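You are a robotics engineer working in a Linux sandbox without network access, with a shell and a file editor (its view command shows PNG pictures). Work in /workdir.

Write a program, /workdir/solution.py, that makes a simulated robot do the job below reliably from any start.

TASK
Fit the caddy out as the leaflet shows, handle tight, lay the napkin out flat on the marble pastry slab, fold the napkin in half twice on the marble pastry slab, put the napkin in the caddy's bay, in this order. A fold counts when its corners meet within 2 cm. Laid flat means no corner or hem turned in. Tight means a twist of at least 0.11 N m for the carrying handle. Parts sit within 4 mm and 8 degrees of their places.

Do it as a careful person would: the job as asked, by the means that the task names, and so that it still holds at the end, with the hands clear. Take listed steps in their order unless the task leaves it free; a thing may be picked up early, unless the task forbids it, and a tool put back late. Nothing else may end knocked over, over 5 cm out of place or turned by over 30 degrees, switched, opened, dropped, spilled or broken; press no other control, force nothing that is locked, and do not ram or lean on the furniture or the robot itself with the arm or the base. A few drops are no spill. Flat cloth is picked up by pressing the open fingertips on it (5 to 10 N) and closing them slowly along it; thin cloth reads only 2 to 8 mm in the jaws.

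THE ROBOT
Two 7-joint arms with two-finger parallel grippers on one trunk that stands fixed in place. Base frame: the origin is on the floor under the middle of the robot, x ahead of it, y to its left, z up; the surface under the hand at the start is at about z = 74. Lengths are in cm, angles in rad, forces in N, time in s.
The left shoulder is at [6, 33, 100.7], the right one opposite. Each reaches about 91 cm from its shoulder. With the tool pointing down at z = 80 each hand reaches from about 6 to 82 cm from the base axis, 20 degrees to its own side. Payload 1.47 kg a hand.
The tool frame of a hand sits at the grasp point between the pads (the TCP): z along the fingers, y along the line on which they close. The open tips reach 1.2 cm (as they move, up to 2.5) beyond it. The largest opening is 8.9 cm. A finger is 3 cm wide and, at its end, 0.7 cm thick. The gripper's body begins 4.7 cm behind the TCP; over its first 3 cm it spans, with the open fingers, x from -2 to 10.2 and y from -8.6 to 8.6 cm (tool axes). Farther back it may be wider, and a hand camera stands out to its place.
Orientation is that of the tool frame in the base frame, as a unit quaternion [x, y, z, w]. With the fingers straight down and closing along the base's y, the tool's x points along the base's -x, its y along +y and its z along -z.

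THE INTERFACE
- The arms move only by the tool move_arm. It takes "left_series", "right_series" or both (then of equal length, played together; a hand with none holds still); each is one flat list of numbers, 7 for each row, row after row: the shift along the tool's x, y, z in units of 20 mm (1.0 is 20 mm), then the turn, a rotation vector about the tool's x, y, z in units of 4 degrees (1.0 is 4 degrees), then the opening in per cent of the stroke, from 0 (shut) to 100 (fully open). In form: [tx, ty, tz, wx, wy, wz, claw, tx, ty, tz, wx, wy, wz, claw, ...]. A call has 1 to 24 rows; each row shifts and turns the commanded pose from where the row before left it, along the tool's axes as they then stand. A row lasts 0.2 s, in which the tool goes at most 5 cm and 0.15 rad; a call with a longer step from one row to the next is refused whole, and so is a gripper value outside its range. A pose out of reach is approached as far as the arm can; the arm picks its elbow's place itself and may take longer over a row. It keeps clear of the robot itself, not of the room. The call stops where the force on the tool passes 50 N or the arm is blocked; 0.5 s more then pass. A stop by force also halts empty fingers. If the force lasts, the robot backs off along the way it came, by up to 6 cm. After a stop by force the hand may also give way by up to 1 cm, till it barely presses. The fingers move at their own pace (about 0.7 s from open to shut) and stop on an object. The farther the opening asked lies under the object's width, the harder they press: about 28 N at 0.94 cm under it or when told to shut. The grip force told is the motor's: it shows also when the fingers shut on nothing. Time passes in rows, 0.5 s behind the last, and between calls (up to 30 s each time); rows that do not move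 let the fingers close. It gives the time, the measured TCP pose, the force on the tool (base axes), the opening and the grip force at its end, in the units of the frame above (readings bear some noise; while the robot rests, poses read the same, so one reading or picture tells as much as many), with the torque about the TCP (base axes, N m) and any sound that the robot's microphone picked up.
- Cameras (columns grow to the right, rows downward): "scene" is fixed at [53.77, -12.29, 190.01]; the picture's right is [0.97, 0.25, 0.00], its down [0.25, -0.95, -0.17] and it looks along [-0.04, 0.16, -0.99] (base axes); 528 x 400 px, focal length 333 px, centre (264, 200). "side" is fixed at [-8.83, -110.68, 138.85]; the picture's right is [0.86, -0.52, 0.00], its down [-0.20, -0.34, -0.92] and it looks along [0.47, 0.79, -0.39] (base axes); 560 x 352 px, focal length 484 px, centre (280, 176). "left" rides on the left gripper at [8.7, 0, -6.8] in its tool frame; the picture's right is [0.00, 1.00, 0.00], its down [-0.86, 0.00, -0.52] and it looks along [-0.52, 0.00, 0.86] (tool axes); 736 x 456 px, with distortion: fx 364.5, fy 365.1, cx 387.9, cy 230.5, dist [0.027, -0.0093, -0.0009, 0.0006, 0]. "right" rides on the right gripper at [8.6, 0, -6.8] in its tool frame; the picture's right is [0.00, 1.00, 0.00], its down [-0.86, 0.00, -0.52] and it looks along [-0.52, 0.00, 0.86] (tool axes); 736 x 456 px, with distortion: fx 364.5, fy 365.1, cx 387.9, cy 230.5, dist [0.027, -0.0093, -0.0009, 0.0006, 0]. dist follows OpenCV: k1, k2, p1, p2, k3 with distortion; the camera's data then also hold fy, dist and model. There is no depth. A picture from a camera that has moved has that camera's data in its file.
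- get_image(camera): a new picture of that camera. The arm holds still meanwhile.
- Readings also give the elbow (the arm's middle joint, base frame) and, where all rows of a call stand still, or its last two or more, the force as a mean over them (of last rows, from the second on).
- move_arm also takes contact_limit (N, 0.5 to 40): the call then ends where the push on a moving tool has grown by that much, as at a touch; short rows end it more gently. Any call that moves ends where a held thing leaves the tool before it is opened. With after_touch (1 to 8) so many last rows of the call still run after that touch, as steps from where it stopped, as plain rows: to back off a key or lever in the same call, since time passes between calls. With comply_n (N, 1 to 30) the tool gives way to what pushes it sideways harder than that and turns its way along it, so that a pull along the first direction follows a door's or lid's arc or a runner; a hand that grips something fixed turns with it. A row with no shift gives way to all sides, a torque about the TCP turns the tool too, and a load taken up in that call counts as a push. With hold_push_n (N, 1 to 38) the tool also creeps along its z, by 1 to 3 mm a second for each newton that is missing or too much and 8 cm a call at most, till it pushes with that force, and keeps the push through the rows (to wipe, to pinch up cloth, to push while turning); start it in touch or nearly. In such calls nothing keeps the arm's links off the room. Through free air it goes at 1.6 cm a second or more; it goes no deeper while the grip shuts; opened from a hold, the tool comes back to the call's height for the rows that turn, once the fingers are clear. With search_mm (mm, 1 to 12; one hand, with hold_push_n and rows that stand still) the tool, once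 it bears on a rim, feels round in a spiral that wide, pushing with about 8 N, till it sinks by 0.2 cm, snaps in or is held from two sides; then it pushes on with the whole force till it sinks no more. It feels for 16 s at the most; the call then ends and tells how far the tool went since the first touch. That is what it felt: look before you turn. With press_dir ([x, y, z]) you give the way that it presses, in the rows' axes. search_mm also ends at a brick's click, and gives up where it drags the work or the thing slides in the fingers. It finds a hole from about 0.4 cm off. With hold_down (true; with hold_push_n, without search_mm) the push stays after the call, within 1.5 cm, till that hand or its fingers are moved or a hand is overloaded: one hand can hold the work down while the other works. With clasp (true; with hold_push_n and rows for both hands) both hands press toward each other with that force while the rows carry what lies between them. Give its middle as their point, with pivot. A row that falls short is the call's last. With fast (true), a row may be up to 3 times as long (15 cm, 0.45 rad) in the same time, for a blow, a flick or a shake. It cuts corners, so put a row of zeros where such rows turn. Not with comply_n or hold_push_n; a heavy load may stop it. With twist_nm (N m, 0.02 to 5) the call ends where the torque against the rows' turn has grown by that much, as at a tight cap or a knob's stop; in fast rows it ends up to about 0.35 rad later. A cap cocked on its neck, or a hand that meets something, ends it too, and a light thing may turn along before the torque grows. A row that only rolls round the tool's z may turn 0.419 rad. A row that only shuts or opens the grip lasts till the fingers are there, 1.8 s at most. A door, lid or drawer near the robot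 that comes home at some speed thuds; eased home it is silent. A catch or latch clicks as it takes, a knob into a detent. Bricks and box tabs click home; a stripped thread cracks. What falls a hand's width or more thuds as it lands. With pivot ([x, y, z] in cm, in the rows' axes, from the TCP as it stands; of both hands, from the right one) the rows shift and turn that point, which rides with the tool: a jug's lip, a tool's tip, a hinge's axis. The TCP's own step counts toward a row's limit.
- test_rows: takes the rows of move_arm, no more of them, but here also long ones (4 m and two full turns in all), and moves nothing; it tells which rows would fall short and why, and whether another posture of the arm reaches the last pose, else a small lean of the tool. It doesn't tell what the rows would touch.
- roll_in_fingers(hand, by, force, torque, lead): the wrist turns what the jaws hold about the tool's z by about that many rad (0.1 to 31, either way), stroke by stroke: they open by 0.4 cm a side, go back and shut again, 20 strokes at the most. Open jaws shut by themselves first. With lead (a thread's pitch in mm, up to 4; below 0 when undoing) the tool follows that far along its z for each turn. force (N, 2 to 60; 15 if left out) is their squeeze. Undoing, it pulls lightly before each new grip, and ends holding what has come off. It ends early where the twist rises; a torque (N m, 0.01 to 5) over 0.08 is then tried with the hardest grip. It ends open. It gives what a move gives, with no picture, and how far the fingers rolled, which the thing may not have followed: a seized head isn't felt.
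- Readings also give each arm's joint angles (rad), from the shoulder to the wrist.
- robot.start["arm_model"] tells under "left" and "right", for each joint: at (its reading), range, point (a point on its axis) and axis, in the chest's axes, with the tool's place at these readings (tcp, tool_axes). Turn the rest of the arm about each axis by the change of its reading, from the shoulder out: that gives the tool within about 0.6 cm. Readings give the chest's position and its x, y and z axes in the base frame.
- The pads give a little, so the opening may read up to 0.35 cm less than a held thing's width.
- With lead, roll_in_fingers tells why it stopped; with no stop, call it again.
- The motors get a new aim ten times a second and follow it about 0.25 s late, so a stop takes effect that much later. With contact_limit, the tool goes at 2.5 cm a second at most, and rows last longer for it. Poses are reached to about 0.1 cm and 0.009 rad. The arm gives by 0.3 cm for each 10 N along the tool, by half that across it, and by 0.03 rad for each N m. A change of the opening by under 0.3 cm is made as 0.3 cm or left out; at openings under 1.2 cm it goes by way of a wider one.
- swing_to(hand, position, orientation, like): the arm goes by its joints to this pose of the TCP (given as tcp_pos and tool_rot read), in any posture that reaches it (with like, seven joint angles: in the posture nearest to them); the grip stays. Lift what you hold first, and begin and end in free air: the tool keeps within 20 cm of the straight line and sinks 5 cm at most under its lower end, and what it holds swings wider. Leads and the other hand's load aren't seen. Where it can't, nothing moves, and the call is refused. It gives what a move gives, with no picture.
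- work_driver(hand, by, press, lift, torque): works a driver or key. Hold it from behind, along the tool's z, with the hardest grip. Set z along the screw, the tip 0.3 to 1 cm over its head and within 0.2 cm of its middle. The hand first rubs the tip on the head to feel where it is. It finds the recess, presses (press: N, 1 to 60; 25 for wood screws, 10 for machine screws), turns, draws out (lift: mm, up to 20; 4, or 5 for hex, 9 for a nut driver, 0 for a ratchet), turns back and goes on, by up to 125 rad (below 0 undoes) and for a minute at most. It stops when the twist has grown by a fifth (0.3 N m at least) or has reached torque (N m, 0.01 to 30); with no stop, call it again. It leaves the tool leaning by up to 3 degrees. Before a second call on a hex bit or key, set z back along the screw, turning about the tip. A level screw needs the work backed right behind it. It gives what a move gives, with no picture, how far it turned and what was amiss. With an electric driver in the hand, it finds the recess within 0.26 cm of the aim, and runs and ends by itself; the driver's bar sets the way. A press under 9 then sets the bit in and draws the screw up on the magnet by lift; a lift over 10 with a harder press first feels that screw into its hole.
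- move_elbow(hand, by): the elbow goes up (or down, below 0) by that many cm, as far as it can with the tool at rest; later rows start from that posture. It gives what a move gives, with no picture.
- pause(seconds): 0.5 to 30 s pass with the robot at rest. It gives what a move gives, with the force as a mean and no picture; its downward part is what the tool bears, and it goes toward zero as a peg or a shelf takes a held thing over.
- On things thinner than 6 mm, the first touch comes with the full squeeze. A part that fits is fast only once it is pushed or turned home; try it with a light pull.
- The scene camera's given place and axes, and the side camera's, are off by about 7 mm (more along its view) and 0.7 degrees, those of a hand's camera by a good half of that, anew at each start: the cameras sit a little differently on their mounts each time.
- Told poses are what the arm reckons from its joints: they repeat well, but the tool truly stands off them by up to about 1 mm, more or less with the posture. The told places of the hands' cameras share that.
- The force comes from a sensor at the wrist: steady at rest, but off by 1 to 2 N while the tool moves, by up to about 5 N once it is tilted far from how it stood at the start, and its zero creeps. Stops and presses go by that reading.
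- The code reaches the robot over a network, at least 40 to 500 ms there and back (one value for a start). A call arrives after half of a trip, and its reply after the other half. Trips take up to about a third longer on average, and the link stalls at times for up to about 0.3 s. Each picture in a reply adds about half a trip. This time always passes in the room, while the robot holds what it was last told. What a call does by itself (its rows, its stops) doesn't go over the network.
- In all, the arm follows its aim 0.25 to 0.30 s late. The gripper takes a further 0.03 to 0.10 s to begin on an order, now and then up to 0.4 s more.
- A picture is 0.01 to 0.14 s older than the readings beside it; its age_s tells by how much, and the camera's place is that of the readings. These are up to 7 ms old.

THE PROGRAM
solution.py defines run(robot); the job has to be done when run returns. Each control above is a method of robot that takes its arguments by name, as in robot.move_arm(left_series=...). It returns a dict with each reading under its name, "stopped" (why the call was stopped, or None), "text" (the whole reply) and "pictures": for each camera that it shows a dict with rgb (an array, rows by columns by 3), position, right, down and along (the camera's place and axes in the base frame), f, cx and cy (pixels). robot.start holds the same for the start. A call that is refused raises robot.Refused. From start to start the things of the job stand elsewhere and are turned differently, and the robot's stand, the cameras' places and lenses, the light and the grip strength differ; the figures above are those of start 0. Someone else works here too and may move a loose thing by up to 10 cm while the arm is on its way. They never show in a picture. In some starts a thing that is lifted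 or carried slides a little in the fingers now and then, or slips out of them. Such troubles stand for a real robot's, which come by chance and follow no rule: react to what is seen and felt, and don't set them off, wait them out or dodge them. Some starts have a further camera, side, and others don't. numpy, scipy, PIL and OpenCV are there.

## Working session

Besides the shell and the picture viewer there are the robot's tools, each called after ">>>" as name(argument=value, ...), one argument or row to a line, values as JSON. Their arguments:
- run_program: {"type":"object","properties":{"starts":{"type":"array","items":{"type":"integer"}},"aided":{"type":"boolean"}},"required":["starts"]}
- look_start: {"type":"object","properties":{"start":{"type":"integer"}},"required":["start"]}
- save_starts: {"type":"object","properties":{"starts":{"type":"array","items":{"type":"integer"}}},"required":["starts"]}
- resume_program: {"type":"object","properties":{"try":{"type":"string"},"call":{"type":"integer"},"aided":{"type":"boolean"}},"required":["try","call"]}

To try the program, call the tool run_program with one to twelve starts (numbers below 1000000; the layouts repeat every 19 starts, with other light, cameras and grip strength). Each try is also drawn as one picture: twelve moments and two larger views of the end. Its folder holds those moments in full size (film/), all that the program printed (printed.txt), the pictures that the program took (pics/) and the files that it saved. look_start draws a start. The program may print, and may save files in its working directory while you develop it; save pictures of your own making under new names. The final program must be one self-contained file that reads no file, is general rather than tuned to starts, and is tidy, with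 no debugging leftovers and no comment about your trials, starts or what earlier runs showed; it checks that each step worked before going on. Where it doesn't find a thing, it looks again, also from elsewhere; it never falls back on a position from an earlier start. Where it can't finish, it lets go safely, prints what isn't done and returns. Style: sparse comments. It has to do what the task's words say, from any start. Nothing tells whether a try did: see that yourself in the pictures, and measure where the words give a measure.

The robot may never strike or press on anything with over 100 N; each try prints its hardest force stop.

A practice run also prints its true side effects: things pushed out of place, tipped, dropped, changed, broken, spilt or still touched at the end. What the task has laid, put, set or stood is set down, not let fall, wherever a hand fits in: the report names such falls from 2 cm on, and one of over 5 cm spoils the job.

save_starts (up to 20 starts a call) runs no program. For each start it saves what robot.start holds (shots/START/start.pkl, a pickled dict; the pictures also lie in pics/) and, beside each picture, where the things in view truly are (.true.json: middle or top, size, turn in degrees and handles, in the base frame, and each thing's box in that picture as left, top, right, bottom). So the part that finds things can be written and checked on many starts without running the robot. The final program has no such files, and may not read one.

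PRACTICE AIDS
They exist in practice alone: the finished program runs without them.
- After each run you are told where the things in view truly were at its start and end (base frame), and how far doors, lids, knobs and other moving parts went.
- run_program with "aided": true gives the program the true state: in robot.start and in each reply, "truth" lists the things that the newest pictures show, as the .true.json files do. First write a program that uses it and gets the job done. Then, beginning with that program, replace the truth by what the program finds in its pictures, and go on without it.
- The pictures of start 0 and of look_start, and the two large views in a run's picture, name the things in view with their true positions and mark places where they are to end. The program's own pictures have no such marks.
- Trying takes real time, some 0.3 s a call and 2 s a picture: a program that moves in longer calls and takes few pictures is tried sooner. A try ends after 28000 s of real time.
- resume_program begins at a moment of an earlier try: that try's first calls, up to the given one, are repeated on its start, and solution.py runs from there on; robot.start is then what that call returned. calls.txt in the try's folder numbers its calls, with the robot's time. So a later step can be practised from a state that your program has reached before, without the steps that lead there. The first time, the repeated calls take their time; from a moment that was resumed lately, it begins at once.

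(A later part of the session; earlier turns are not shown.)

```bash
cd /workdir && wc -l src/*.py && cat src/core.py
```

```text
   354 src/cloth_do.py
   192 src/cloth_see.py
   416 src/core.py
    31 src/dbg.py
    12 src/dbgc.py
    32 src/exp1.py
    16 src/exp2.py
    13 src/exp3.py
    47 src/exp4.py
     9 src/exp5.py
    21 src/exp6.py
    52 src/exp7.py
    34 src/exp8.py
   379 src/parts_do.py
   236 src/parts_see.py
    13 src/res.py
   153 src/room.py
   165 src/survey.py
  2175 total
"""Fits out the table caddy, then lays out, folds and stows the napkin."""
import copy
import itertools
import math
from functools import cached_property

import cv2
import numpy as np
from scipy import ndimage
from scipy.optimize import least_squares
from scipy.spatial.transform import Rotation

HANDS = ("left", "right")
UP = np.array([0.0, 0.0, 1.0])
STROKE = 8.9
TIP, FINGER = 2.45, 1.5
CAMERA = np.array([8.7, 0, -6.8])


class Failed(Exception):
    """A step that cannot be done."""


class Halted(Exception):
    """A move that ended before its goal."""


class Slipped(Halted):
    """A move that ended because a held thing left the fingers."""


# ---------------------------------------------------------------- geometry

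def unit(v):
    v = np.asarray(v, float)
    return v / (np.linalg.norm(v, axis=-1, keepdims=True) + 1e-12)


def norm(v):
    return float(np.linalg.norm(v))


def wrap(angle):
    return (angle + np.pi) % (2 * np.pi) - np.pi


def ray(angle):
    return np.array([math.cos(angle), math.sin(angle)])


def bearing(v):
    return math.atan2(v[1], v[0])


def across(v):
    return np.array([-v[1], v[0]])


def at(xy, z):
    xy = np.asarray(xy, float)[..., :2]
    return np.concatenate([xy, np.broadcast_to(z, xy.shape[:-1])[..., None]], -1)


def ramp(value, zero, one):
    return np.clip((value - zero) / (one - zero), 0, 1)


def turn(rotvec):
    return Rotation.from_rotvec(rotvec).as_matrix()


def rotvec(matrix):
    return Rotation.from_matrix(matrix).as_rotvec()


def swing(start, end):
    """The rotation vector of the shortest turn from one direction to another."""
    normal = np.cross(start, end)
    return unit(normal) * math.atan2(norm(normal), np.dot(start, end))


def tool(heading, lean=0.0, toward=None):
    """Tool axes with the camera's side at `heading` and the fingers leaning toward `toward`."""
    c, s = ray(heading)
    toward = heading if toward is None else toward
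    tilt = np.stack([lean * np.sin(toward), -lean * np.cos(toward), 0 * lean], -1)
    return turn(tilt) @ np.array([[c, s, 0], [s, -c, 0], [0, 0, -1.0]])


def split(axes):
    """Tool axes as (swing away from straight down, heading)."""
    tilt = swing(-UP, axes[:, 2])
    return tilt, bearing(turn(-tilt) @ axes[:, 0])


def aimed(eye, target, heading):
    """The pose at which the hand's camera stands at `eye` and has `target` in the clear part of its picture."""
    axes = tool(heading)
    axes = turn(swing(axes @ (-0.36, 0, 0.93), target - eye)) @ axes
    return eye - axes @ CAMERA, axes


def tip_length(width):
    return float(np.interp(width, [0, 1.7, 3.5, 5.3, 7.1, 8.9], [2.45, 2.52, 2.44, 2.25, 1.83, 1.22]))


def lattice(*axes):
    return np.stack(np.meshgrid(*axes, indexing="ij"), -1).reshape(-1, len(axes)).astype(float)


class Rect:
    def __init__(self, centre, angle, size=(0, 0)):
        self.centre, self.angle, self.size = np.asarray(centre, float)[:2], angle, np.asarray(size, float)
        self.axes = np.array([ray(angle), across(ray(angle))])

    def local(self, xy):
        return (np.asarray(xy, float)[..., :2] - self.centre) @ self.axes.T

    def world(self, local):
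        return self.centre + np.asarray(local, float)[..., :2] @ self.axes

    def margin(self, xy):
        """How far inside the rectangle; below zero outside."""
        return (self.size / 2 - abs(self.local(xy))).min(-1)

    def corners(self):
        return self.world(np.array([(-1, -1), (1, -1), (1, 1), (-1, 1)]) * self.size / 2)


# ---------------------------------------------------------------- pictures

def pixel_values(image, pixels):
    flat = pixels.astype(np.float32).reshape(-1, 2)
    values = cv2.remap(image, np.resize(flat, (len(flat) // 512 + 1, 512, 2)), None, cv2.INTER_LINEAR)
    return values.reshape((-1,) + image.shape[2:])[:len(flat)].reshape(pixels.shape[:-1] + image.shape[2:])


class View:
    """A picture with the place of its camera."""

    def __init__(self, picture, hand=None, pose=None, width=None, mount=None, white=None):
        self.rgb = np.asarray(picture["rgb"])
        self.hand, self.pose, self.width, self.white = hand, pose, width, white
        axes = np.array([picture["right"], picture["down"], picture["along"]], float).T
        self.told = (np.array(picture["position"], float), Rotation.from_matrix(axes).as_matrix())
        self.focal = np.array([picture["f"], picture.get("fy", picture["f"])], float)
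        self.centre = np.array([picture["cx"], picture["cy"]], float) - 0.5
        self.dist = np.array(picture.get("dist", np.zeros(5)), float)
        self.correct(np.zeros(6) if mount is None else mount)
        self.clear = np.ones(self.rgb.shape[:2], np.float32)
        if pose is not None:
            half, tip = width / 2, tip_length(width) + 0.3
            for side in (-1, 1):
                corners = [(x, side * y, z) for x in (-1.8, 1.8)
                           for y, z in ((half - 0.2, tip), (half + 1.2, tip), (half - 0.2, -4.7),
                                        (half + 2.4, tip - 4.2), (half + 4.4, -4.7))]
                self.hide(pose[0] + np.array(corners) @ pose[1].T)

    def correct(self, mount):
        origin, axes = self.told
        self.origin, self.axes = origin + axes @ mount[:3], axes @ turn(mount[3:])
        return self

    def hide(self, points):
        cv2.fillConvexPoly(self.clear, cv2.convexHull(self.project(points).round().astype(np.int32)), 0)

    def without(self, hulls):
        """The same picture with these bodies masked."""
        view = copy.copy(self)
        view.clear = self.clear.copy()
        for points in hulls:
            if ((points - self.origin) @ self.axes[:, 2]).min() > 1:
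                view.hide(points)
        return view

    def _distort(self, x, y):
        k1, k2, p1, p2, k3 = self.dist
        x, y = np.clip(x, -9, 9), np.clip(y, -9, 9)
        r2 = np.minimum(x * x + y * y, 2.5)
        gain = 1 + r2 * (k1 + r2 * (k2 + r2 * k3))
        return (x * gain + 2 * p1 * x * y + p2 * (r2 + 2 * x * x),
                y * gain + p1 * (r2 + 2 * y * y) + 2 * p2 * x * y)

    def project(self, points):
        local = (np.asarray(points, float) - self.origin) @ self.axes
        depth = np.maximum(local[..., 2], 1e-3)
        x, y = self._distort(local[..., 0] / depth, local[..., 1] / depth)
        return np.stack([x, y], -1) * self.focal + self.centre

    def sample(self, image, points):
        return pixel_values(image, self.project(points))

    def sees(self, points):
        return self.sample(self.clear, points) > 0.99

    @cached_property
    def soft(self):
        return cv2.GaussianBlur(self.rgb.astype(np.float32), (0, 0), 0.8) + 4

    @cached_property
    def paints(self):
        """How much each pixel looks like each of the things' surfaces, from 0 to 1."""
        red, light, blue = np.moveaxis(np.log(self.soft / np.float32(self.white)), -1, 0)
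        red, blue = red - light, blue - light
        walnut = ramp(red + 0.6 * blue, 0.09, 0.16) * ramp(light, -0.45, -0.7)
        return {"silver": ramp(blue, -0.2, -0.08) * ramp(red, 0.14, 0.07) * ramp(light, -1.3, -0.9),
                "cream": ramp(light, -0.95, -0.65) * ramp(blue, -0.48, -0.33),
                "black": ramp(light, -0.85, -1.25) * (1 - walnut * ramp(blue, -0.35, -0.25)),
                "green": ramp(red + 0.38 * blue, -0.04, -0.12) * ramp(red, 0.17, 0.1),
                "yellow": ramp(blue, -0.42, -0.62) * ramp(red, 0.07, 0.13) * ramp(red + 0.4 * blue, 0.05, 0.0),
                "walnut": walnut, "dark": ramp(light, -0.6, -1.0)}


class Grid:
    """A level map: rows run along x, columns along y."""

    def __init__(self, centre, half, step, z):
        self.step, self.z = step, z
        self.corner = np.asarray(centre[:2], float) - half
        self.shape = tuple(int(round(n)) + 1 for n in 2 * np.broadcast_to(half, 2) / step)
        self.xy = self.place(np.moveaxis(np.indices(self.shape), 0, -1))
        self.points = at(self.xy, z)

    def place(self, cells):
        return self.corner + np.asarray(cells, float) * self.step

    def cell(self, xy):
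        return (np.asarray(xy, float)[..., :2] - self.corner) / self.step

    def read(self, image, xy):
        return pixel_values(image.astype(np.float32), self.cell(xy)[..., ::-1])


def fit_edges(views, curves, spread, reaches=(6, 3.5, 2.5)):
    """Shifts a model onto the edges in the pictures; gives the shift and the share of edges found in place.

    curves(view, shift) gives the edge points in sight as a function of the shift, and their directions.
    Each picture may also be off by about a pixel as a whole.
    """
    count, spread = len(spread), np.array(spread, float)
    x = np.zeros(count + 2 * len(views))
    for reach in reaches:
        steps, slopes, gaps, weights, total = np.arange(-reach, reach + 0.1, 0.5), [], [], [], 0
        for index, view in enumerate(views):
            points, ways = curves(view, x[:count] * spread)
            pixels = view.project(points(x[:count] * spread))
            normals = unit(view.project(points(x[:count] * spread) + 0.01 * ways) - pixels)[:, ::-1] * (-1, 1)
            slope, own = np.zeros((len(pixels), len(x))), slice(count + 2 * index, count + 2 * index + 2)
            for i, nudge in enumerate(0.01 * np.eye(count)):
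                slope[:, i] = 100 * ((view.project(points((x[:count] + nudge) * spread)) - pixels) * normals).sum(1)
            slope[:, own] = 0.6 * normals
            probes = (pixels + 0.6 * x[own])[:, None] + steps[:, None] * normals[:, None]
            ahead, behind = (pixel_values(view.soft, probes + side * normals[:, None]) for side in (1, -1))
            change = (ahead - behind) / (ahead + behind + 1).mean(1, keepdims=True)
            change = 2 * np.linalg.norm(2 * change - change[..., 1:2] * (1.6, 1.3, 1.6), axis=-1)
            peak = np.argmax(change * np.exp(-0.7 * (steps / reach) ** 2), 1)
            strength = change[np.arange(len(peak)), peak]
            near = np.maximum(change - 0.7 * strength[:, None], 0) * (abs(steps - steps[peak, None]) < 2.1) + 1e-9
            seen = pixel_values(view.clear, probes).min(1) > 0.99
            slopes.append(slope)
            gaps.append(near @ steps / near.sum(1) + slope @ x)
            weights.append(seen * ramp(strength, 0.05, 0.14))
            total += seen.sum()
        slopes, gaps, weights = map(np.concatenate, (slopes, gaps, weights))
        for _ in range(8):
            misfit = slopes @ x - gaps
            trust = 0.5 * weights / (1 + (misfit / (0.25 * reach)) ** 2)
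            x = np.linalg.solve(slopes.T * trust @ slopes + np.eye(len(x)), slopes.T * trust @ gaps)
    return x[:count] * spread, float(weights @ ramp(abs(misfit), 1.6, 0.8) / max(total, 20))


# ---------------------------------------------------------------- robot

class Rig:
    """The two arms and their cameras, addressed by poses in the base frame."""

    def __init__(self, robot):
        self.robot, self.state = robot, robot.start
        self.grip = dict.fromkeys(HANDS, 100.0)
        self.mount, self.white = {}, {}
        chest = np.array(robot.start["chest position"], float)
        model = robot.start["arm_model"]
        self.shoulder = {hand: chest + model[hand]["point"][0] for hand in HANDS}
        self.sense = {hand: -np.sign(np.dot(model[hand]["axis"][6], model[hand]["tool_axes"][2]))
                      for hand in HANDS}
        self.table = 74.0

    def pose(self, hand):
        return (np.array(self.state[hand + "_tcp_pos"], float),
                Rotation.from_quat(self.state[hand + "_tool_rot"]).as_matrix())

    def width(self, hand):
        return float(self.state[hand + "_gripper_width"])

    def force(self, hand):
        return np.array(self.state.get(hand + "_mean force", self.state[hand + "_ft_force"]), float)

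    def outward(self, hand, point):
        return bearing(np.asarray(point)[:2] - self.shoulder[hand][:2])

    def wrist(self, hand):
        """How far the camera's side is turned from pointing away from the shoulder."""
        position, axes = self.pose(hand)
        joint = self.sense[hand] * self.state[hand + "_joint angles"][6]
        return joint + wrap(split(axes)[1] - self.outward(hand, position) - joint)

    def slack(self, hand, position, axes):
        """How much farther the arm could stretch, or fold, at this pose."""
        arm = position - 24.7 * axes[..., 2] - self.shoulder[hand]
        along = (arm * axes[..., 2]).sum(-1)
        stretch = np.hypot(along, np.sqrt((arm * arm).sum(-1) - along ** 2) - 7.6)
        return np.min([64.4 - stretch, np.linalg.norm(arm[..., :2], axis=-1) - 20.0, position[..., 0] - 21.0], axis=0)

    def in_reach(self, hand, position, axes):
        """The nearest pose toward or away from the shoulder that the arm reaches."""
        shifts = np.arange(-40, 40, 0.5)
        positions = position + np.outer(shifts, at(ray(self.outward(hand, position)), 0))
        return positions[np.argmax(np.minimum(self.slack(hand, positions, axes), 0.6) - 0.01 * abs(shifts))], axes

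    def call(self, name, **arguments):
        try:
            self.state = getattr(self.robot, name)(**arguments)
        except self.robot.Refused as refusal:
            raise Halted(str(refusal)) from refusal
        return self.state["stopped"]

    def look(self, camera):
        hand = ()
        if camera in HANDS:
            self.call("pause", seconds=0.5)
            hand = camera, self.pose(camera), self.width(camera), self.mount.get(camera)
        return View(self.picture(camera), *hand, white=self.white.get(camera))

    def picture(self, camera):
        return self.robot.get_image(camera=camera)["pictures"][camera]

    def leg(self, hand, start, end, wrist, step):
        """The poses between two poses, turning the way that the wrist can."""
        (p0, r0), (p1, r1) = start, end
        (swing0, heading0), (swing1, heading1) = split(r0), split(r1)
        spin = wrap(heading1 - heading0)
        after = wrist + spin - wrap(self.outward(hand, p1) - self.outward(hand, p0))
        if abs(after) > max(np.pi, abs(wrist)) and abs(spin) > 0.15:
            spin, after = spin - math.copysign(2 * np.pi, after), after - math.copysign(2 * np.pi, after)
        tilt = norm(swing1 - swing0)
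        turning = math.hypot(spin, tilt) + 0.3 * min(abs(spin), tilt)
        count = max(norm(p1 - p0) / step, turning / 0.145, 1)

        def pose_at(t):
            return p0 + t * (p1 - p0), turn(swing0 + t * (swing1 - swing0)) @ tool(heading0 + t * spin)

        return math.ceil(count - 1e-6), pose_at, after

    def trace(self, stations, step=4.5):
        """Each hand's (position, axes, grip) row by row, through stations that give hands such a triple.

        None keeps a value; a station may also give its own "step" and a least number of "rows".
        """
        hands = [hand for hand in HANDS if any(hand in station for station in stations)]
        trace = {hand: [(*self.pose(hand), self.grip[hand])] for hand in hands}
        wrist = {hand: self.wrist(hand) for hand in hands}
        for station in stations:
            legs = {}
            for hand in hands:
                given = tuple(station.get(hand, ())) + (None,) * 3
                position, axes, grip = (old if new is None else new for old, new in zip(trace[hand][-1], given))
                rows, pose_at, wrist[hand] = self.leg(hand, trace[hand][-1][:2], (position, axes), wrist[hand],
                                                      station.get("step", step))
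                legs[hand] = rows, pose_at, float(np.clip(grip, 0, 100))
            count = max(max(rows for rows, _, _ in legs.values()), station.get("rows", 1))
            for hand, (_, pose_at, grip) in legs.items():
                trace[hand] += [(*pose_at((i + 1) / count), grip) for i in range(count)]
        return trace

    def play(self, rows, **options):
        """Runs rows for one hand or both; tells whether they ended at a touch that was asked for."""
        total = len(next(iter(rows.values())))
        size = math.ceil(total / math.ceil(total / 24))
        for first in range(0, total, size):
            parts = {hand: part[first:first + size] for hand, part in rows.items()}
            self.grip.update({hand: part[-1][6] for hand, part in parts.items()})
            stopped = self.call("move_arm", **options, **{hand + "_series": [float(v) for row in part for v in row]
                                                          for hand, part in parts.items()})
            if stopped and "left the tool" in stopped:
                raise Slipped(stopped)
            if stopped and ("passed its limit" in stopped or "blocked" in stopped):
                raise Halted(stopped)
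            if stopped:
                return True
        return False

    def move(self, stations, step=4.5, **options):
        traces = self.trace(stations, step)
        touched = self.play({hand: [[*(r0.T @ (p1 - p0) / 2), *(np.degrees(rotvec(r0.T @ r1)) / 4), grip]
                                    for (p0, r0, _), (p1, r1, grip) in zip(trace, trace[1:])]
                             for hand, trace in traces.items()}, **options)
        if not options and any(norm(self.pose(hand)[0] - trace[-1][0]) > 1.5 for hand, trace in traces.items()):
            raise Halted("a pose is out of reach")
        return touched

    def go(self, hand, *stops, step=4.5, **options):
        return self.move([{hand: stop} for stop in stops], step, **options)

    def above(self, hand, height, grip=None):
        """The hand's pose, raised if it is lower than this over the table."""
        position, axes = self.pose(hand)
        return *self.in_reach(hand, at(position, max(position[2], self.table + height)), axes), grip

    def over(self, hand, spot, height, offset=(0, 0)):
        """The pose for a picture of a spot on the table."""
        eye = at(np.add(spot[:2], offset), self.table + height)
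        return self.in_reach(hand, *aimed(eye, at(spot, self.table), self.outward(hand, spot)))

    def parked(self, hand):
        side = np.sign(self.shoulder[hand][1])
        return at(self.shoulder[hand][:2] + [34, 10 * side], self.table + 34), tool(0.3 * side, 0.25)
```

```bash
cd /workdir && cat src/cloth_do.py src/exp8.py src/res.py src/dbgc.py src/dbg.py
```

```text
# ---------------------------------------------------------------- handling the napkin

PINCH, LOOSE = 45.0, 25.0
GATHER, INSET = PINCH / 100 * STROKE / 2, FINGER + 0.5
RIDGE_LEANS = np.linspace(-0.36, 0.36, 7)


class Lay:
    """A way to take the napkin up and draw it out again.

    Places are given in the frame of the hold: from the middle between the fingers, x the way of the draw.
    `follow` lists pairs of places of which the next step will need one.
    """

    def __init__(self, kind, frame, span, outline, follow=(), lead=5.0):
        self.kind, self.frame, self.outline, self.follow = kind, frame, np.array(outline, float), follow
        self.points = np.array([(0, span / 2), (0, -span / 2)] if span else [(0, 0)], float)
        self.ridge = np.pi / 2 if span else 0.0
        self.hang = np.linalg.norm(self.outline[:, None] - self.points, axis=-1).min(1).max()
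        if span > 10:
            self.hang = -self.outline[:, 0].min()
        self.run, self.top = self.hang + lead, self.hang + lead / 2 - 0.5


def between(first, second):
    """The frame of a hold at two places, with the first on its left."""
    return Rect((first + second) / 2, bearing(first - second) - np.pi / 2)


def sheet(width, length):
    return [(GATHER, width / 2), (GATHER, -width / 2), (GATHER - length, -width / 2), (GATHER - length, width / 2)]


def by_tip(place, out):
    end = 2.5 - SIDE * math.sqrt(2)
    follow = [[(0, 0), (end + 13, -9)], [(end + 13, 9), (0, 0)]]
    return Lay("tip", Rect(place, bearing(out)), 0, [(2.5, 0), (end + 13, 12), (end, 0), (end + 13, -12)], follow)


def by_chord(first, second, corners):
    """Holding two places far apart on the outline, with the cloth to the right of the way from first to second."""
    span, side = norm(first - second), 1 if corners[0] > corners[1] else -1
    tip = np.array([0, side * (span / 2 + 2.5)])
    hem, other = np.array([(-0.89, -0.45 * side), (0.45, -0.89 * side)])
    far, beside = tip + SIDE * hem, tip + SIDE * (hem + other)
    return Lay("chord", between(first, second), span, [tip + (GATHER, 0), far, beside, (GATHER, 0) - tip],
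               [[beside - 2 * (hem + other), far - 2 * (hem - other)][::side]])


def by_hem(hem):
    span = min(hem.length, SIDE) - 2 * INSET
    frame = Rect(hem.ends.mean(0) + (GATHER - 0.3) * hem.inward, bearing(-hem.inward))
    if hem.length > SIDE - 3.5:
        middle, reach = GATHER - SIDE / 2, SIDE / 2 - INSET
        follow = [[(middle, reach), (middle, -reach)], [(middle + reach, 0), (middle - reach, 0)]]
        return Lay("hem", frame, span, sheet(SIDE, SIDE), follow + [ends[::-1] for ends in follow])
    side = 1 if hem.corner[1] > hem.corner[0] else -1
    near = side * (span / 2 + INSET)
    beside = [(GATHER - INSET, near - side * GATHER), (GATHER - SIDE + INSET, near - side * GATHER)]
    return Lay("part", frame, span, np.add(sheet(SIDE, SIDE), (0, near - side * SIDE / 2)), [beside[::side]])


def by_middle(shape, quarter):
    """Taking a flat shape up along its middle line, so that it is drawn out folded in half."""
    length, width = np.roll(shape.size, quarter)
    ends = [(GATHER - INSET, 0), (GATHER - length / 2 + INSET, 0)]
    return Lay("fold", Rect(shape.centre, shape.angle + quarter * np.pi / 2), width - 2 * INSET,
               sheet(width, length / 2), [ends, ends[::-1]] if width > 0.75 * SIDE else [])


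def by_spine(shape, quarter):
    length, width = np.roll(shape.size, quarter)
    angle = shape.angle + quarter * np.pi / 2
    return Lay("stow", Rect(shape.centre + (length / 2 - GATHER + 0.3) * ray(angle), angle), width - 2 * INSET,
               sheet(width, length), lead=3.0)


def ways_to_spread(cloth):
    """Holds that may open the napkin further, each with its worth."""
    for hem in cloth.hems:
        if hem.length > SIDE - 3.5:
            yield 20 + 3 * sum(hem.corner), by_hem(hem)
        elif hem.length > 14:
            yield 0.55 * hem.length - 1 + 3 * sum(hem.corner), by_hem(hem)
    tips = cloth.tips()
    for likeness, place, out in tips:
        yield 5 * likeness + 0.3 * (norm(place - cloth.centre) - 20), by_tip(cloth.bite(place, 4.5), out)
    for (likeness0, first), (likeness1, second) in itertools.permutations(cloth.vertices(tips), 2):
        span, beyond = norm(first - second), between(first, second).local(cloth.outline)[:, 0].max()
        if 22 < span < 41 and beyond < 7:
            corners = likeness0, likeness1
            yield (9 + 3 * max(corners) + min(corners) - 0.4 * abs(span - 35) - 0.5 * beyond,
                   by_chord(cloth.bite(first), cloth.bite(second), corners))


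class Napkin:
    """Lays the napkin out, folds it and stows it, always by drawing it out from the pinching hands."""

    def __init__(self, rig, room, slab, caddy):
        self.rig, self.room, self.slab, self.caddy = rig, room, slab, caddy
        self.table = Rect(slab.centre + (4, 4), slab.angle, slab.size + 8)
        self.centre, self.drawn = slab.centre + (10, 0), 0.0
        self.chance = np.random.default_rng(0)

    def floor(self, xy):
        return self.rig.table + (CADDY_TOP - BAY_DEPTH) * (self.caddy.margin(xy) > 0)

    def look(self):
        rig, slab = self.rig, self.slab
        self.room.reach("left", rig.parked("left"), 100)
        for spot in (self.centre, slab.centre, self.caddy.centre, slab.centre + (20, 0), slab.centre + (20, 30)):
            views, aim, cloth = [], spot, None
            while len(views) < 3 and (cloth is None or len(cloth.cut)):
                out = ray(rig.outward("right", aim))
                views.append(self.room.view("right", aim + 4 * out, 52, -4 * out))
                try:
                    cloth = Cloth(views, spot, self.floor(spot) + 0.2, slab)
                except Failed:
                    break
                spot = self.centre = cloth.centre
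                aim = (spot + cloth.cut.mean(0)) / 2 if len(cloth.cut) else spot
            if cloth:
                return cloth
        raise Failed("the napkin was not found")

    def grips(self, lay, hold, frame, z):
        """Fingertips, heading and wrist angle of each hand when the hold stands at `frame`."""
        grips = {}
        for hand, (point, side) in hold.items():
            before, tips = lay.frame.world(point), at(frame.world(point), z)
            start, spin = lay.frame.angle + lay.ridge + side, wrap(frame.angle - lay.frame.angle)
            outward = self.rig.outward(hand, before)
            wrist = wrap(start - outward) + spin - wrap(self.rig.outward(hand, tips) - outward)
            grips[hand] = tips, start + spin, wrist
        return grips

    def posture(self, lay, hold, frame, height=0.0, back=0.0):
        """The room left and the hands' axes; `back` leans the fingers toward the napkin's far end."""
        def leans(hand, tips, heading):
            ways = np.outer(RIDGE_LEANS, ray(heading)) - back * ray(frame.angle)
            if height:
                ways = np.concatenate([ways, np.outer(np.arange(0.2, 1.3, 0.2), ray(self.rig.outward(hand, tips)))])
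            return np.stack([np.linalg.norm(ways, axis=1), np.arctan2(ways[:, 1], ways[:, 0])], 1)

        return self.room.postures(self.grips(lay, hold, frame, self.floor(frame.centre) + height), leans,
                                  finger_shape(2 * GATHER if frame is lay.frame else 1.5))

    def holds(self, lay):
        """The ways to share out the pinches among the hands."""
        holds = [dict(zip(hands, zip(lay.points, sides))) for hands in itertools.permutations(HANDS, len(lay.points))
                 for sides in itertools.product((0, np.pi), repeat=len(hands))]
        holds = [(self.posture(lay, hold, lay.frame)[0], hold) for hold in holds]
        return sorted([hold for hold in holds if hold[0] > 0], key=lambda hold: -hold[0])

    def ease(self, left, right):
        """How well the hands can take hold at two places."""
        lay = Lay("", between(left, right), norm(left - right), [(0, 0)])
        hands = HANDS[::1 if math.cos(lay.frame.angle + 0.5) > 0 else -1]
        skew = abs(math.sin(lay.frame.angle + 0.5))
        return max(self.posture(lay, dict(zip(hands, zip(lay.points, sides))), lay.frame)[0]
                   for sides in ((0, np.pi), (np.pi, np.pi), (0, 0))) - skew ** 2

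    def on_slab(self, lay, prospect=None):
        """Places on the slab to draw to, each with its merit."""
        area, least = (self.slab, 1.2) if lay.kind in ("hem", "fold") else (self.table, 0.0)
        middle = (lay.outline.min(0) + lay.outline.max(0)) / 2
        rim = np.concatenate(np.linspace(lay.outline, np.roll(lay.outline, 1, 0), 4, False))
        passed = np.concatenate([rim, rim - (lay.run - lay.hang - 2.5, 0)])
        places, goals = self.slab.centre + lattice(*[np.arange(-14, 14.1, 1.0)] * 2), []
        for angle in self.slab.angle + np.radians(np.arange(0, 360, 15)):
            turned, spin = Rect((0, 0), angle), abs(wrap(angle - lay.frame.angle))
            centres = places - turned.world(middle)
            swept = at(centres[:, None] + turned.world(passed), self.rig.table)
            room = np.min([area.margin(centres[:, None] + turned.world(lay.outline)).min(1) - least,
                           self.table.margin(centres[:, None] + turned.world(lay.points - (lay.run, 0))).min(1) - 2,
                           self.room.distance(swept).min(1) - 0.1, -self.caddy.margin(swept).max(1) - 1.5], 0)
            merit = (1.2 * np.sqrt(np.clip(room, 0, 3.5)) - 0.2 * spin
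                     - 0.04 * np.linalg.norm(places - self.rig.shoulder["left"][:2], axis=1))
            merit[room < 0], ease = -np.inf, None
            for _ in range(4 * (spin < 2.2 or len(lay.points) == 1)):
                best = np.argmax(merit)
                if merit[best] > -np.inf:
                    goal = Rect(centres[best], angle)
                    if prospect is None:
                        ease = max([self.ease(*goal.world(ends)) for ends in lay.follow] or [AMPLE])
                    elif ease is None:
                        ease = prospect(Rect(places[best], angle, np.ptp(lay.outline, axis=0)))
                    goals.append((merit[best] + max(ease, -5), goal))
                merit[np.linalg.norm(places - places[best], axis=1) < 3.5] = -np.inf
        return goals

    def in_bay(self, lay):
        goals = []
        for quarter, ahead, aside in itertools.product(range(4), (0, -1, 1), (0, -1.2, 1.2)):
            angle = self.caddy.angle + (quarter - 1) * np.pi / 2
            goal = Rect(self.caddy.world(BAY_CENTRE) + Rect((0, 0), angle).world((ahead, aside) - lay.outline.mean(0)), angle)
            hanging = at(goal.world(np.linspace(lay.outline[0], lay.outline[1], 9) * (0, 1) - (lay.run, 0)), self.rig.table + 3)
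            free = self.room.distance(hanging, [name for name in self.room.boxes if "caddy" in name]).min()
            if free > 0.5:
                goals.append((-0.5 * abs(ahead) - 0.5 * abs(aside) - 0.2 * abs(wrap(angle - lay.frame.angle)), goal))
        return goals

    def route(self, lay, hold, goal, back, least=-np.inf):
        """The room left on the way, and the stations of the pinch, of the lift and of the draw."""
        start = Rect(goal.world((-lay.run, 0)), goal.angle)
        ends = []
        for frame, height, lean in ((goal, 0, back), (start, lay.top, 0), (lay.frame, 0, 0)):
            ends.insert(0, self.posture(lay, hold, frame, height, lean))
            if ends[0][0] <= least:
                return ends[0][0], None
        source, floor = self.floor(lay.frame.centre), self.floor(goal.centre)
        over = max(source, floor) > self.rig.table
        cruise = floor + lay.top + 4 * over
        spin, shift = wrap(goal.angle - lay.frame.angle), start.centre - lay.frame.centre
        path = [(Rect(lay.frame.centre + ramp(t, 0.4 * over, 1) * shift, lay.frame.angle + ramp(t, 0.33, 1) * spin),
                 source + (cruise - source) * ramp(t, 0, 0.6 - 0.2 * over), t) for t in np.linspace(0, 1, 13 + 4 * over)]
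        lifted = len(path)
        end = getattr(lay, "end", 0.8)
        slope = np.array([(0, end), (3, end + 1), (2 * lay.hang - lay.run + 1, lay.hang + 2 - (lay.run - lay.hang)), (lay.run, lay.top)])
        path += [(Rect(goal.world((-run, 0)), goal.angle), floor + np.interp(run, *slope.T), 2 - run / lay.run)
                 for run in np.linspace(lay.run, 0, math.ceil(lay.run / 2) + 1)]
        stations, score = [{} for _ in path], min(end[0] for end in ends)
        for hand in hold:
            swings = np.array([split(end[1][hand])[0] for end in ends])
            for station, (frame, z, share) in zip(stations, path):
                tips, heading, _ = self.grips(lay, hold, frame, z)[hand]
                axes = turn([np.interp(share, (0, 1, 2), column) for column in swings.T]) @ tool(heading)
                station[hand] = tips - TIP * axes[:, 2], axes
            positions, axes = (np.array(column) for column in zip(*[station[hand] for station in stations]))
            score = min(score, self.room.margins(hand, positions, axes, finger_shape(0)).min() + 0.5)
        return score, (stations[0], stations[1:lifted], stations[lifted:])

    def choose(self, options, goals):
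        """The best of the (worth, lay) options that can be done, as (merit, lay, goal, stations)."""
        best = (-np.inf,)
        for worth, lay in sorted(options, key=lambda option: -option[0]):
            holds = self.holds(lay) if worth + 3 * AMPLE > best[0] else []
            for merit, goal in sorted(goals(lay) if holds else [], key=lambda goal: -goal[0]):
                for (bound, hold), (back, bonus) in itertools.product(holds, BACKS):
                    least = max((best[0] - worth - merit - bonus) / 2, 0)
                    if bound > least:
                        score, stations = self.route(lay, hold, goal, back, least)
                        if score > least:
                            best = worth + merit + bonus + 2 * score, lay, goal, stations
        return best

    def pinch(self, station):
        rig = self.rig
        for hand in ("right", "left"):
            position, axes = station.get(hand, rig.parked(hand))
            self.room.reach(hand, (position + 3 * UP, axes), PINCH)
        rig.move([{hand: (position + 0.4 * UP, axes, PINCH) for hand, (position, axes) in station.items()}],
                 step=1.0, contact_limit=4)
        for grips in ([PINCH] * 4, [*np.linspace(PINCH, 0, 7), 0, 0]):
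            rig.play({hand: [[0] * 6 + [grip] for grip in grips] for hand in station}, hold_push_n=7)
        log(rig, 'pinch', *[x for hand in station for x in (hand, rig.pose(hand)[0] - station[hand][0], rig.width(hand), rig.force(hand))])

    def gripping(self):
        return [hand for hand in HANDS if self.rig.grip[hand] < 5 and self.rig.width(hand) > 0.08]

    def let_go(self, station, goal):
        """Opens the fingers and draws them off forward, so that the pinched edge falls flat."""
        def moved(ahead, up, grip):
            return {hand: (position + at(ahead * ray(goal.angle), up), axes, grip) for hand, (position, axes) in station.items()}

        self.rig.move([moved(0, 1.2, 0), moved(0, 1.2, LOOSE) | {"rows": 3}, moved(1.5, 5.2, LOOSE)], step=2)

    def nearest(self, stations):
        return int(np.argmin([sum(norm(pose[0] - self.rig.pose(hand)[0]) for hand, pose in station.items())
                              for station in stations]))

    def glide(self, stations):
        """Moves on through the stations, also after a slip."""
        try:
            self.rig.move(stations)
        except Slipped:
            self.glide(stations[self.nearest(stations):])

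    def draw(self, lay, goal, stations):
        """Pinches the napkin, lifts it and draws it out; tells whether it was held all the way."""
        rig, (taken, lift, lower) = self.rig, stations
        self.pinch(taken)
        if len(self.gripping()) < len(taken):
            return False
        try:
            rig.move(lift)
            rig.call("pause", seconds=1.0)
        except Slipped:
            pass
        log(rig, 'hang', [rig.width(h) for h in taken])
        if len(self.gripping()) < len(taken) and lay.kind == "stow":
            self.glide(lift[self.nearest(lift)::-1])
            return False
        self.glide(lift[self.nearest(lift):] + lower)
        self.centre, self.drawn = goal.world(lay.outline.mean(0)), goal.angle
        held = len(self.gripping()) == len(taken)
        log(rig, 'laid', [rig.width(h) for h in taken], [norm(split(rig.pose(h)[1])[0]) for h in taken])
        self.let_go(lower[-1], goal)
        return held

    def put_down(self):
        """Lowers what is still held until the fingers bear, and opens them."""
        rig = self.rig
        if self.gripping():
            rig.move([{hand: (at(rig.pose(hand)[0], self.floor(rig.pose(hand)[0]) + TIP + 1.5),) for hand in self.gripping()}],
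                     step=0.5, contact_limit=4)
        shut = [hand for hand in HANDS if rig.grip[hand] < 5]
        if shut:
            rig.move([{hand: (None, None, PINCH) for hand in shut} | {"rows": 3},
                      {hand: (rig.pose(hand)[0] + 5 * UP,) for hand in shut}])

    def attempt(self, options, goals):
        t = time.process_time()
        plan = self.choose(options, goals)[1:]
        if plan: log(self.rig, 'LAY', plan[0].kind, plan[0].frame.centre, round(np.degrees(plan[0].frame.angle)), 2 * plan[0].points[0, 1], list(plan[2][0]), 'to', plan[1].centre - self.slab.centre, round(np.degrees(plan[1].angle)), 'cpu', time.process_time() - t)
        else: log(self.rig, 'NO PLAN', [(w, l.kind) for w, l in options])
        try:
            return bool(plan) and self.draw(*plan)
        except Halted as halt:
            log(self.rig, 'HALT', halt)
            return False
        finally:
            self.put_down()

    def on_marble(self, cloth):
        return self.slab.margin(cloth.outline).min() > 0.3 and not len(cloth.cut)

    def spread(self):
        """Draws the napkin out again and again until it lies flat."""
        widest, idle = 0, 0
        for count in range(TRIES):
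            cloth = self.look()
            if self.on_marble(cloth) and cloth.sides.min() > SIDE - 1.6 and max(cloth.flaws) < 1.3:
                return cloth
            widest, idle = max(widest, cloth.area), 0 if cloth.area > widest + 30 else idle + 1
            self.attempt([(worth + min(idle, 5) * self.chance.normal(), lay) for worth, lay in ways_to_spread(cloth)], self.on_slab)
        raise Failed("the napkin could not be laid flat")

    def stowing(self, shape):
        """How well the folded napkin could be stowed from this place."""
        return 0.5 * self.choose([(0, by_spine(shape, 0))], self.in_bay)[0]

    def fold(self, cloth, second):
        long_way = int(np.argmax(cloth.shape.size))
        options = [(0, by_middle(cloth.shape, quarter)) for quarter in range(4) if not second or quarter % 2 == long_way]
        return self.attempt(options, lambda lay: self.on_slab(lay, self.stowing if second else None))

    def stow(self, cloth):
        quarter = int(np.argmin(abs(wrap(cloth.shape.angle + np.pi / 2 * np.arange(4) - self.drawn))))
        return self.attempt([(0, by_spine(cloth.shape, quarter))], self.in_bay)


TRIES = 9
BACKS = [(0.0, 0.0)]
def set_pinch(p):
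    global PINCH, GATHER
    PINCH = p; GATHER = PINCH / 100 * STROKE / 2
V = {}
def let_go(self, station, goal):
    rig = self.rig
    def moved(ahead, up, grip):
        return {hand: (position + at(ahead * ray(goal.angle), up - V["h"]), axes, grip) for hand, (position, axes) in station.items()}
    h = V['h']; o = V.get('open', 25)
    rig.move([moved(0, h, 0), moved(0, h, o) | {"rows": 3}, moved(V.get('on', 1.5), h + 4, o)], step=2)
    if V.get('press'):
        rig.move([moved(0, 4, 0) | {'rows': 3}])
        rig.move([moved(0, 0.0, 0)], step=0.6, contact_limit=2)
        rig.move([moved(0, 5, 0)])
Napkin.let_go = let_go
def run(robot):
    try:
        rig, room, slab, fitter = setup(robot)
        nap = Napkin(rig, room, slab, fitter.caddy); nap.centre = slab.centre
        for v in VARIANTS + [None]:
            cloth = nap.look()
            if V:
                room.view('right', last, 16, (22, 0))
            if v is None: break
            V.clear(); V.update(v); set_pinch(v.get('pinch', 45)); log(rig, 'VARIANT', v)
            BACKS[:] = [(v.get('back', 0), 0)]
            q = cloth.shape.corners(); hs = [Hem(a, b) for a, b in zip(q, np.roll(q, -1, 0))]
            hem = max(hs, key=lambda h: h.inward[0]); hem = Hem(*(hem.ends + (v['c'] - GATHER + 0.3) * hem.inward))
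            lay = by_hem(hem); lay.end = v['h']
            goal = Rect(slab.centre + (-15, 0), np.pi)
            nap.attempt([(0, lay)], lambda lay: [(0, goal)]); last = goal.centre
    except Exception:
        print(traceback.format_exc(), file=LOG, flush=True)
VARIANTS = [dict(c=1.7, h=4, open=45, on=3), dict(c=1.7, h=2, back=0.45, on=3.5), dict(c=0.4, h=2), dict(c=0.4, h=3.5, on=3), dict(c=1.0, h=2, pinch=25), dict(c=1.7, h=2, press=1), dict(c=1.7, h=3.5, back=0.6, on=4, open=45)]
STATE = {'mount': {'right': [0.2564309644541883, -0.06558710085740241, 0.3661531568534772, -0.007938833684099096, -0.003221157110301029, -0.0038185978762039293]}, 'white': {'right': [190.60174560546875, 175.87261962890625, 157.5568389892578]}, 'table': 74.04192222222223, 'truth': {'table caddy': {'centre': [49.7, 17.4, 75.9], 'yaw': -173.0}, 'salt shaker': {'centre': [47.1, 45.4, 78.3], 'yaw': 26.0}, 'pepper shaker': {'centre': [29.7, 27.0, 78.3], 'yaw': -6.0}, 'toothpick holder': {'centre': [54.3, 36.6, 78.1], 'yaw': -55.0}, 'mustard pot': {'centre': [40.3, 42.1, 77.1], 'yaw': 21.0}, 'mustard pot lid': {'centre': [48.0, 36.5, 76.3], 'yaw': -90.0}, 'carrying handle': {'centre': [54.0, 42.7, 81.1], 'yaw': -90.0}, 'napkin': {'centre': [49.2, 21.0, 76.2]}, 'marble pastry slab': {'top': [49.5, -19.5, 74.0], 'yaw': 90.0}, "caddy's bay": {'top': [49.3, 20.3, 75.6], 'yaw': -173.0}, 'small maple board': {'centre': [43.5, 25.5, 74.5], 'yaw': -90.0}, 'handle block': {'centre': [54.0, 42.7, 75.8], 'yaw': -90.0}, 'caddy leaflet': {'centre': [80.1, 14.1, 87.3], 'yaw': -89.0}}, 'start': {'chest position': [0.01, 0.0, 100.7], 'arm_model': {'left': {'at': [1.25332, -0.7182, -0.69516, 2.14484, -0.4379, 1.5879, -2.45777], 'range': [[-3.05433, 3.05433], [-2.02458, 2.05949], [-3.05433, 3.05433], [-0.05236, 3.15905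], [-3.05433, 3.05433], [-1.65806, 3.10669], [-3.05433, 3.05433]], 'point': [[6.0, 33.0, 0.0], [6.0, 33.0, 0.0], [-0.02, 51.32, 22.06], [4.12, 49.48, 24.71], [32.62, 30.41, 32.27], [32.62, 30.41, 32.27], [38.51, 25.63, 22.56]], 'axis': [[0.0, 0.0, -1.0], [0.95, 0.3122, 0.0], [0.2055, -0.6252, -0.753], [0.5789, 0.698, -0.4215], [-0.7742, 0.6328, -0.0155], [0.6328, 0.7743, 0.0028], [-0.0006, -0.0031, 1.0]], 'slides': [False, False, False, False, False, False, False], 'tcp': [38.52, 25.68, 7.58], 'tool_axes': [[-1.0, 0.0014, -0.0006], [0.0014, 1.0, 0.0031], [0.0006, 0.0031, -1.0]]}, 'right': {'at': [0.88837, -0.31189, -0.22585, 2.04081, -0.07173, 1.40324, -2.46091], 'range': [[-3.05433, 3.05433], [-2.02458, 2.05949], [-3.05433, 3.05433], [-0.05236, 3.15905], [-3.05433, 3.05433], [-1.65806, 3.10669], [-3.05433, 3.05433]], 'point': [[6.0, -33.0, 0.0], [6.0, -33.0, 0.0], [0.33, -39.98, 27.89], [4.32, -36.94, 29.46], [31.81, -15.19, 31.45], [31.81, -15.19, 31.45], [37.73, -10.38, 21.76]], 'axis': [[0.0, 0.0, 1.0], [-0.7761, 0.6306, 0.0], [-0.1935, -0.2381, 0.9518], [-0.622, 0.78, 0.0687], [0.7641, 0.6238, -0.1645], [-0.6326, 0.7745, -0.0019], [0.0029, -0.0001, -1.0]], 'slides': [False, False, False, False, False, False, False], 'tcp': [37.77, -10.38, 6.78], 'tool_axes': [[-1.0, -0.0042, -0.0029], [-0.0042, 1.0, -0.0001], [0.0029, -0.0001, -1.0]]}}}}
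def setup(robot):
    for k, v in STATE['start'].items(): robot.start.setdefault(k, v)
    rig = Rig(robot); room = Room(rig); T = STATE['truth']
    rig.mount = {k: np.array(v) for k, v in STATE['mount'].items()}; rig.white = {k: np.array(v) for k, v in STATE['white'].items()}; rig.table = STATE['table']
    slab = Rect(T['marble pastry slab']['top'], 0, SLAB); L = T['caddy leaflet']; c = T['table caddy']
    for level in range(1, 5): room.add(f"leaflet {level}", Rect(L['centre'], np.radians(L['yaw'] + 90), (LEAFLET[0] * (1.25 - level / 4), LEAFLET[1])), 74 + LEAFLET_HEIGHT * level / 4, 0.3)
    f = Fitter.__new__(Fitter); f.rig, f.room, f.slab, f.hand, f.places, f.seated, f.top = rig, room, slab, 'left', {}, set(SHAPES), rig.table + CADDY_TOP
    f.note_caddy(Rect(c['centre'], np.radians(c['yaw']), CADDY))
    for name, shape in SHAPES.items():
        o = T.get({'handle': 'carrying handle', 'lid': 'mustard pot lid'}.get(name, name))
        if o: room.add('loose ' + name, Rect(o['centre'], 0), o['centre'][2] + shape.height / 2, shape.radius)
    return rig, room, slab, f
import random
_look = Napkin.look
def look(self):
    cloth = _look(self); n = TRUTH.get('napkin')
    extra = ()
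    if n:
        q = np.array(n['own_corners']); d = sorted(norm(a - b) for a, b in itertools.combinations(q, 2))
        extra = 'open', n['lies_open'], 'top', n.get('top_z'), 'gaps', np.round(d, 1), 'z', q[:, 2], 'err', cloth.shape.centre - q.mean(0)[:2]
    log(self.rig, 'LOOK', NPIC[0], *extra, 'area', cloth.area / SIDE ** 2, 'size', cloth.shape.size, 'sides', cloth.sides, 'flaws', cloth.flaws, 'cut', len(cloth.cut), 'hems', [(round(h.length), h.corner) for h in cloth.hems])
    return cloth
Napkin.look = look

import pickle, time, traceback
T0 = time.time(); LOG = open('log.txt', 'w')
def fmt(x):
    if isinstance(x, (np.ndarray, float, np.floating)): return np.round(x, 2).tolist()
    if isinstance(x, (tuple, list)): return [fmt(y) for y in x]
    if isinstance(x, dict): return {k: fmt(y) for k, y in x.items() if k not in ('box', 'size', 'name')}
    return x
def log(rig, *a):
    print('[%.0f/%.0f]' % (rig.state['time_s'], time.time() - T0), *[fmt(x) for x in a], file=LOG, flush=True)
TRUTH = {}
NPIC = [0]
def err(name, place):
    o = TRUTH.get({'handle': 'carrying handle', 'lid': 'mustard pot lid'}.get(name, name))
    return o and (place.along(SHAPES[name].height / 2) - o['centre'], o['tilt'])
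def picture(self, camera):
    reply = self.robot.get_image(camera=camera)
    picture = reply["pictures"][camera]
    for o in reply.get('truth') or []: TRUTH[o['name']] = o
    args = (camera, self.pose(camera), self.width(camera)) if camera in HANDS else ()
    NPIC[0] += 1
    pic = dict(picture); pic['rgb'] = cv2.imencode('.png', np.asarray(pic['rgb']))[1]
    pickle.dump(dict(picture=pic, args=args, mount=self.mount.get(camera), white=self.white.get(camera), table=self.table, truth=reply.get('truth'), time=self.state['time_s']), open('view_%03d_%s.pkl' % (NPIC[0], camera), 'wb'))
    return picture
Rig.picture = picture
_call = Rig.call
def call(self, name, **kw):
    try: return _call(self, name, **kw)
    finally:
        for line in self.state['text'].split('\n'):
            if 'out of reach' in line or 'sound' in line or 'clear of' in line or ('stop' in line and 'as was asked' not in line and 'so far' not in line): log(self, '  !', line[:200])
Rig.call = call
```

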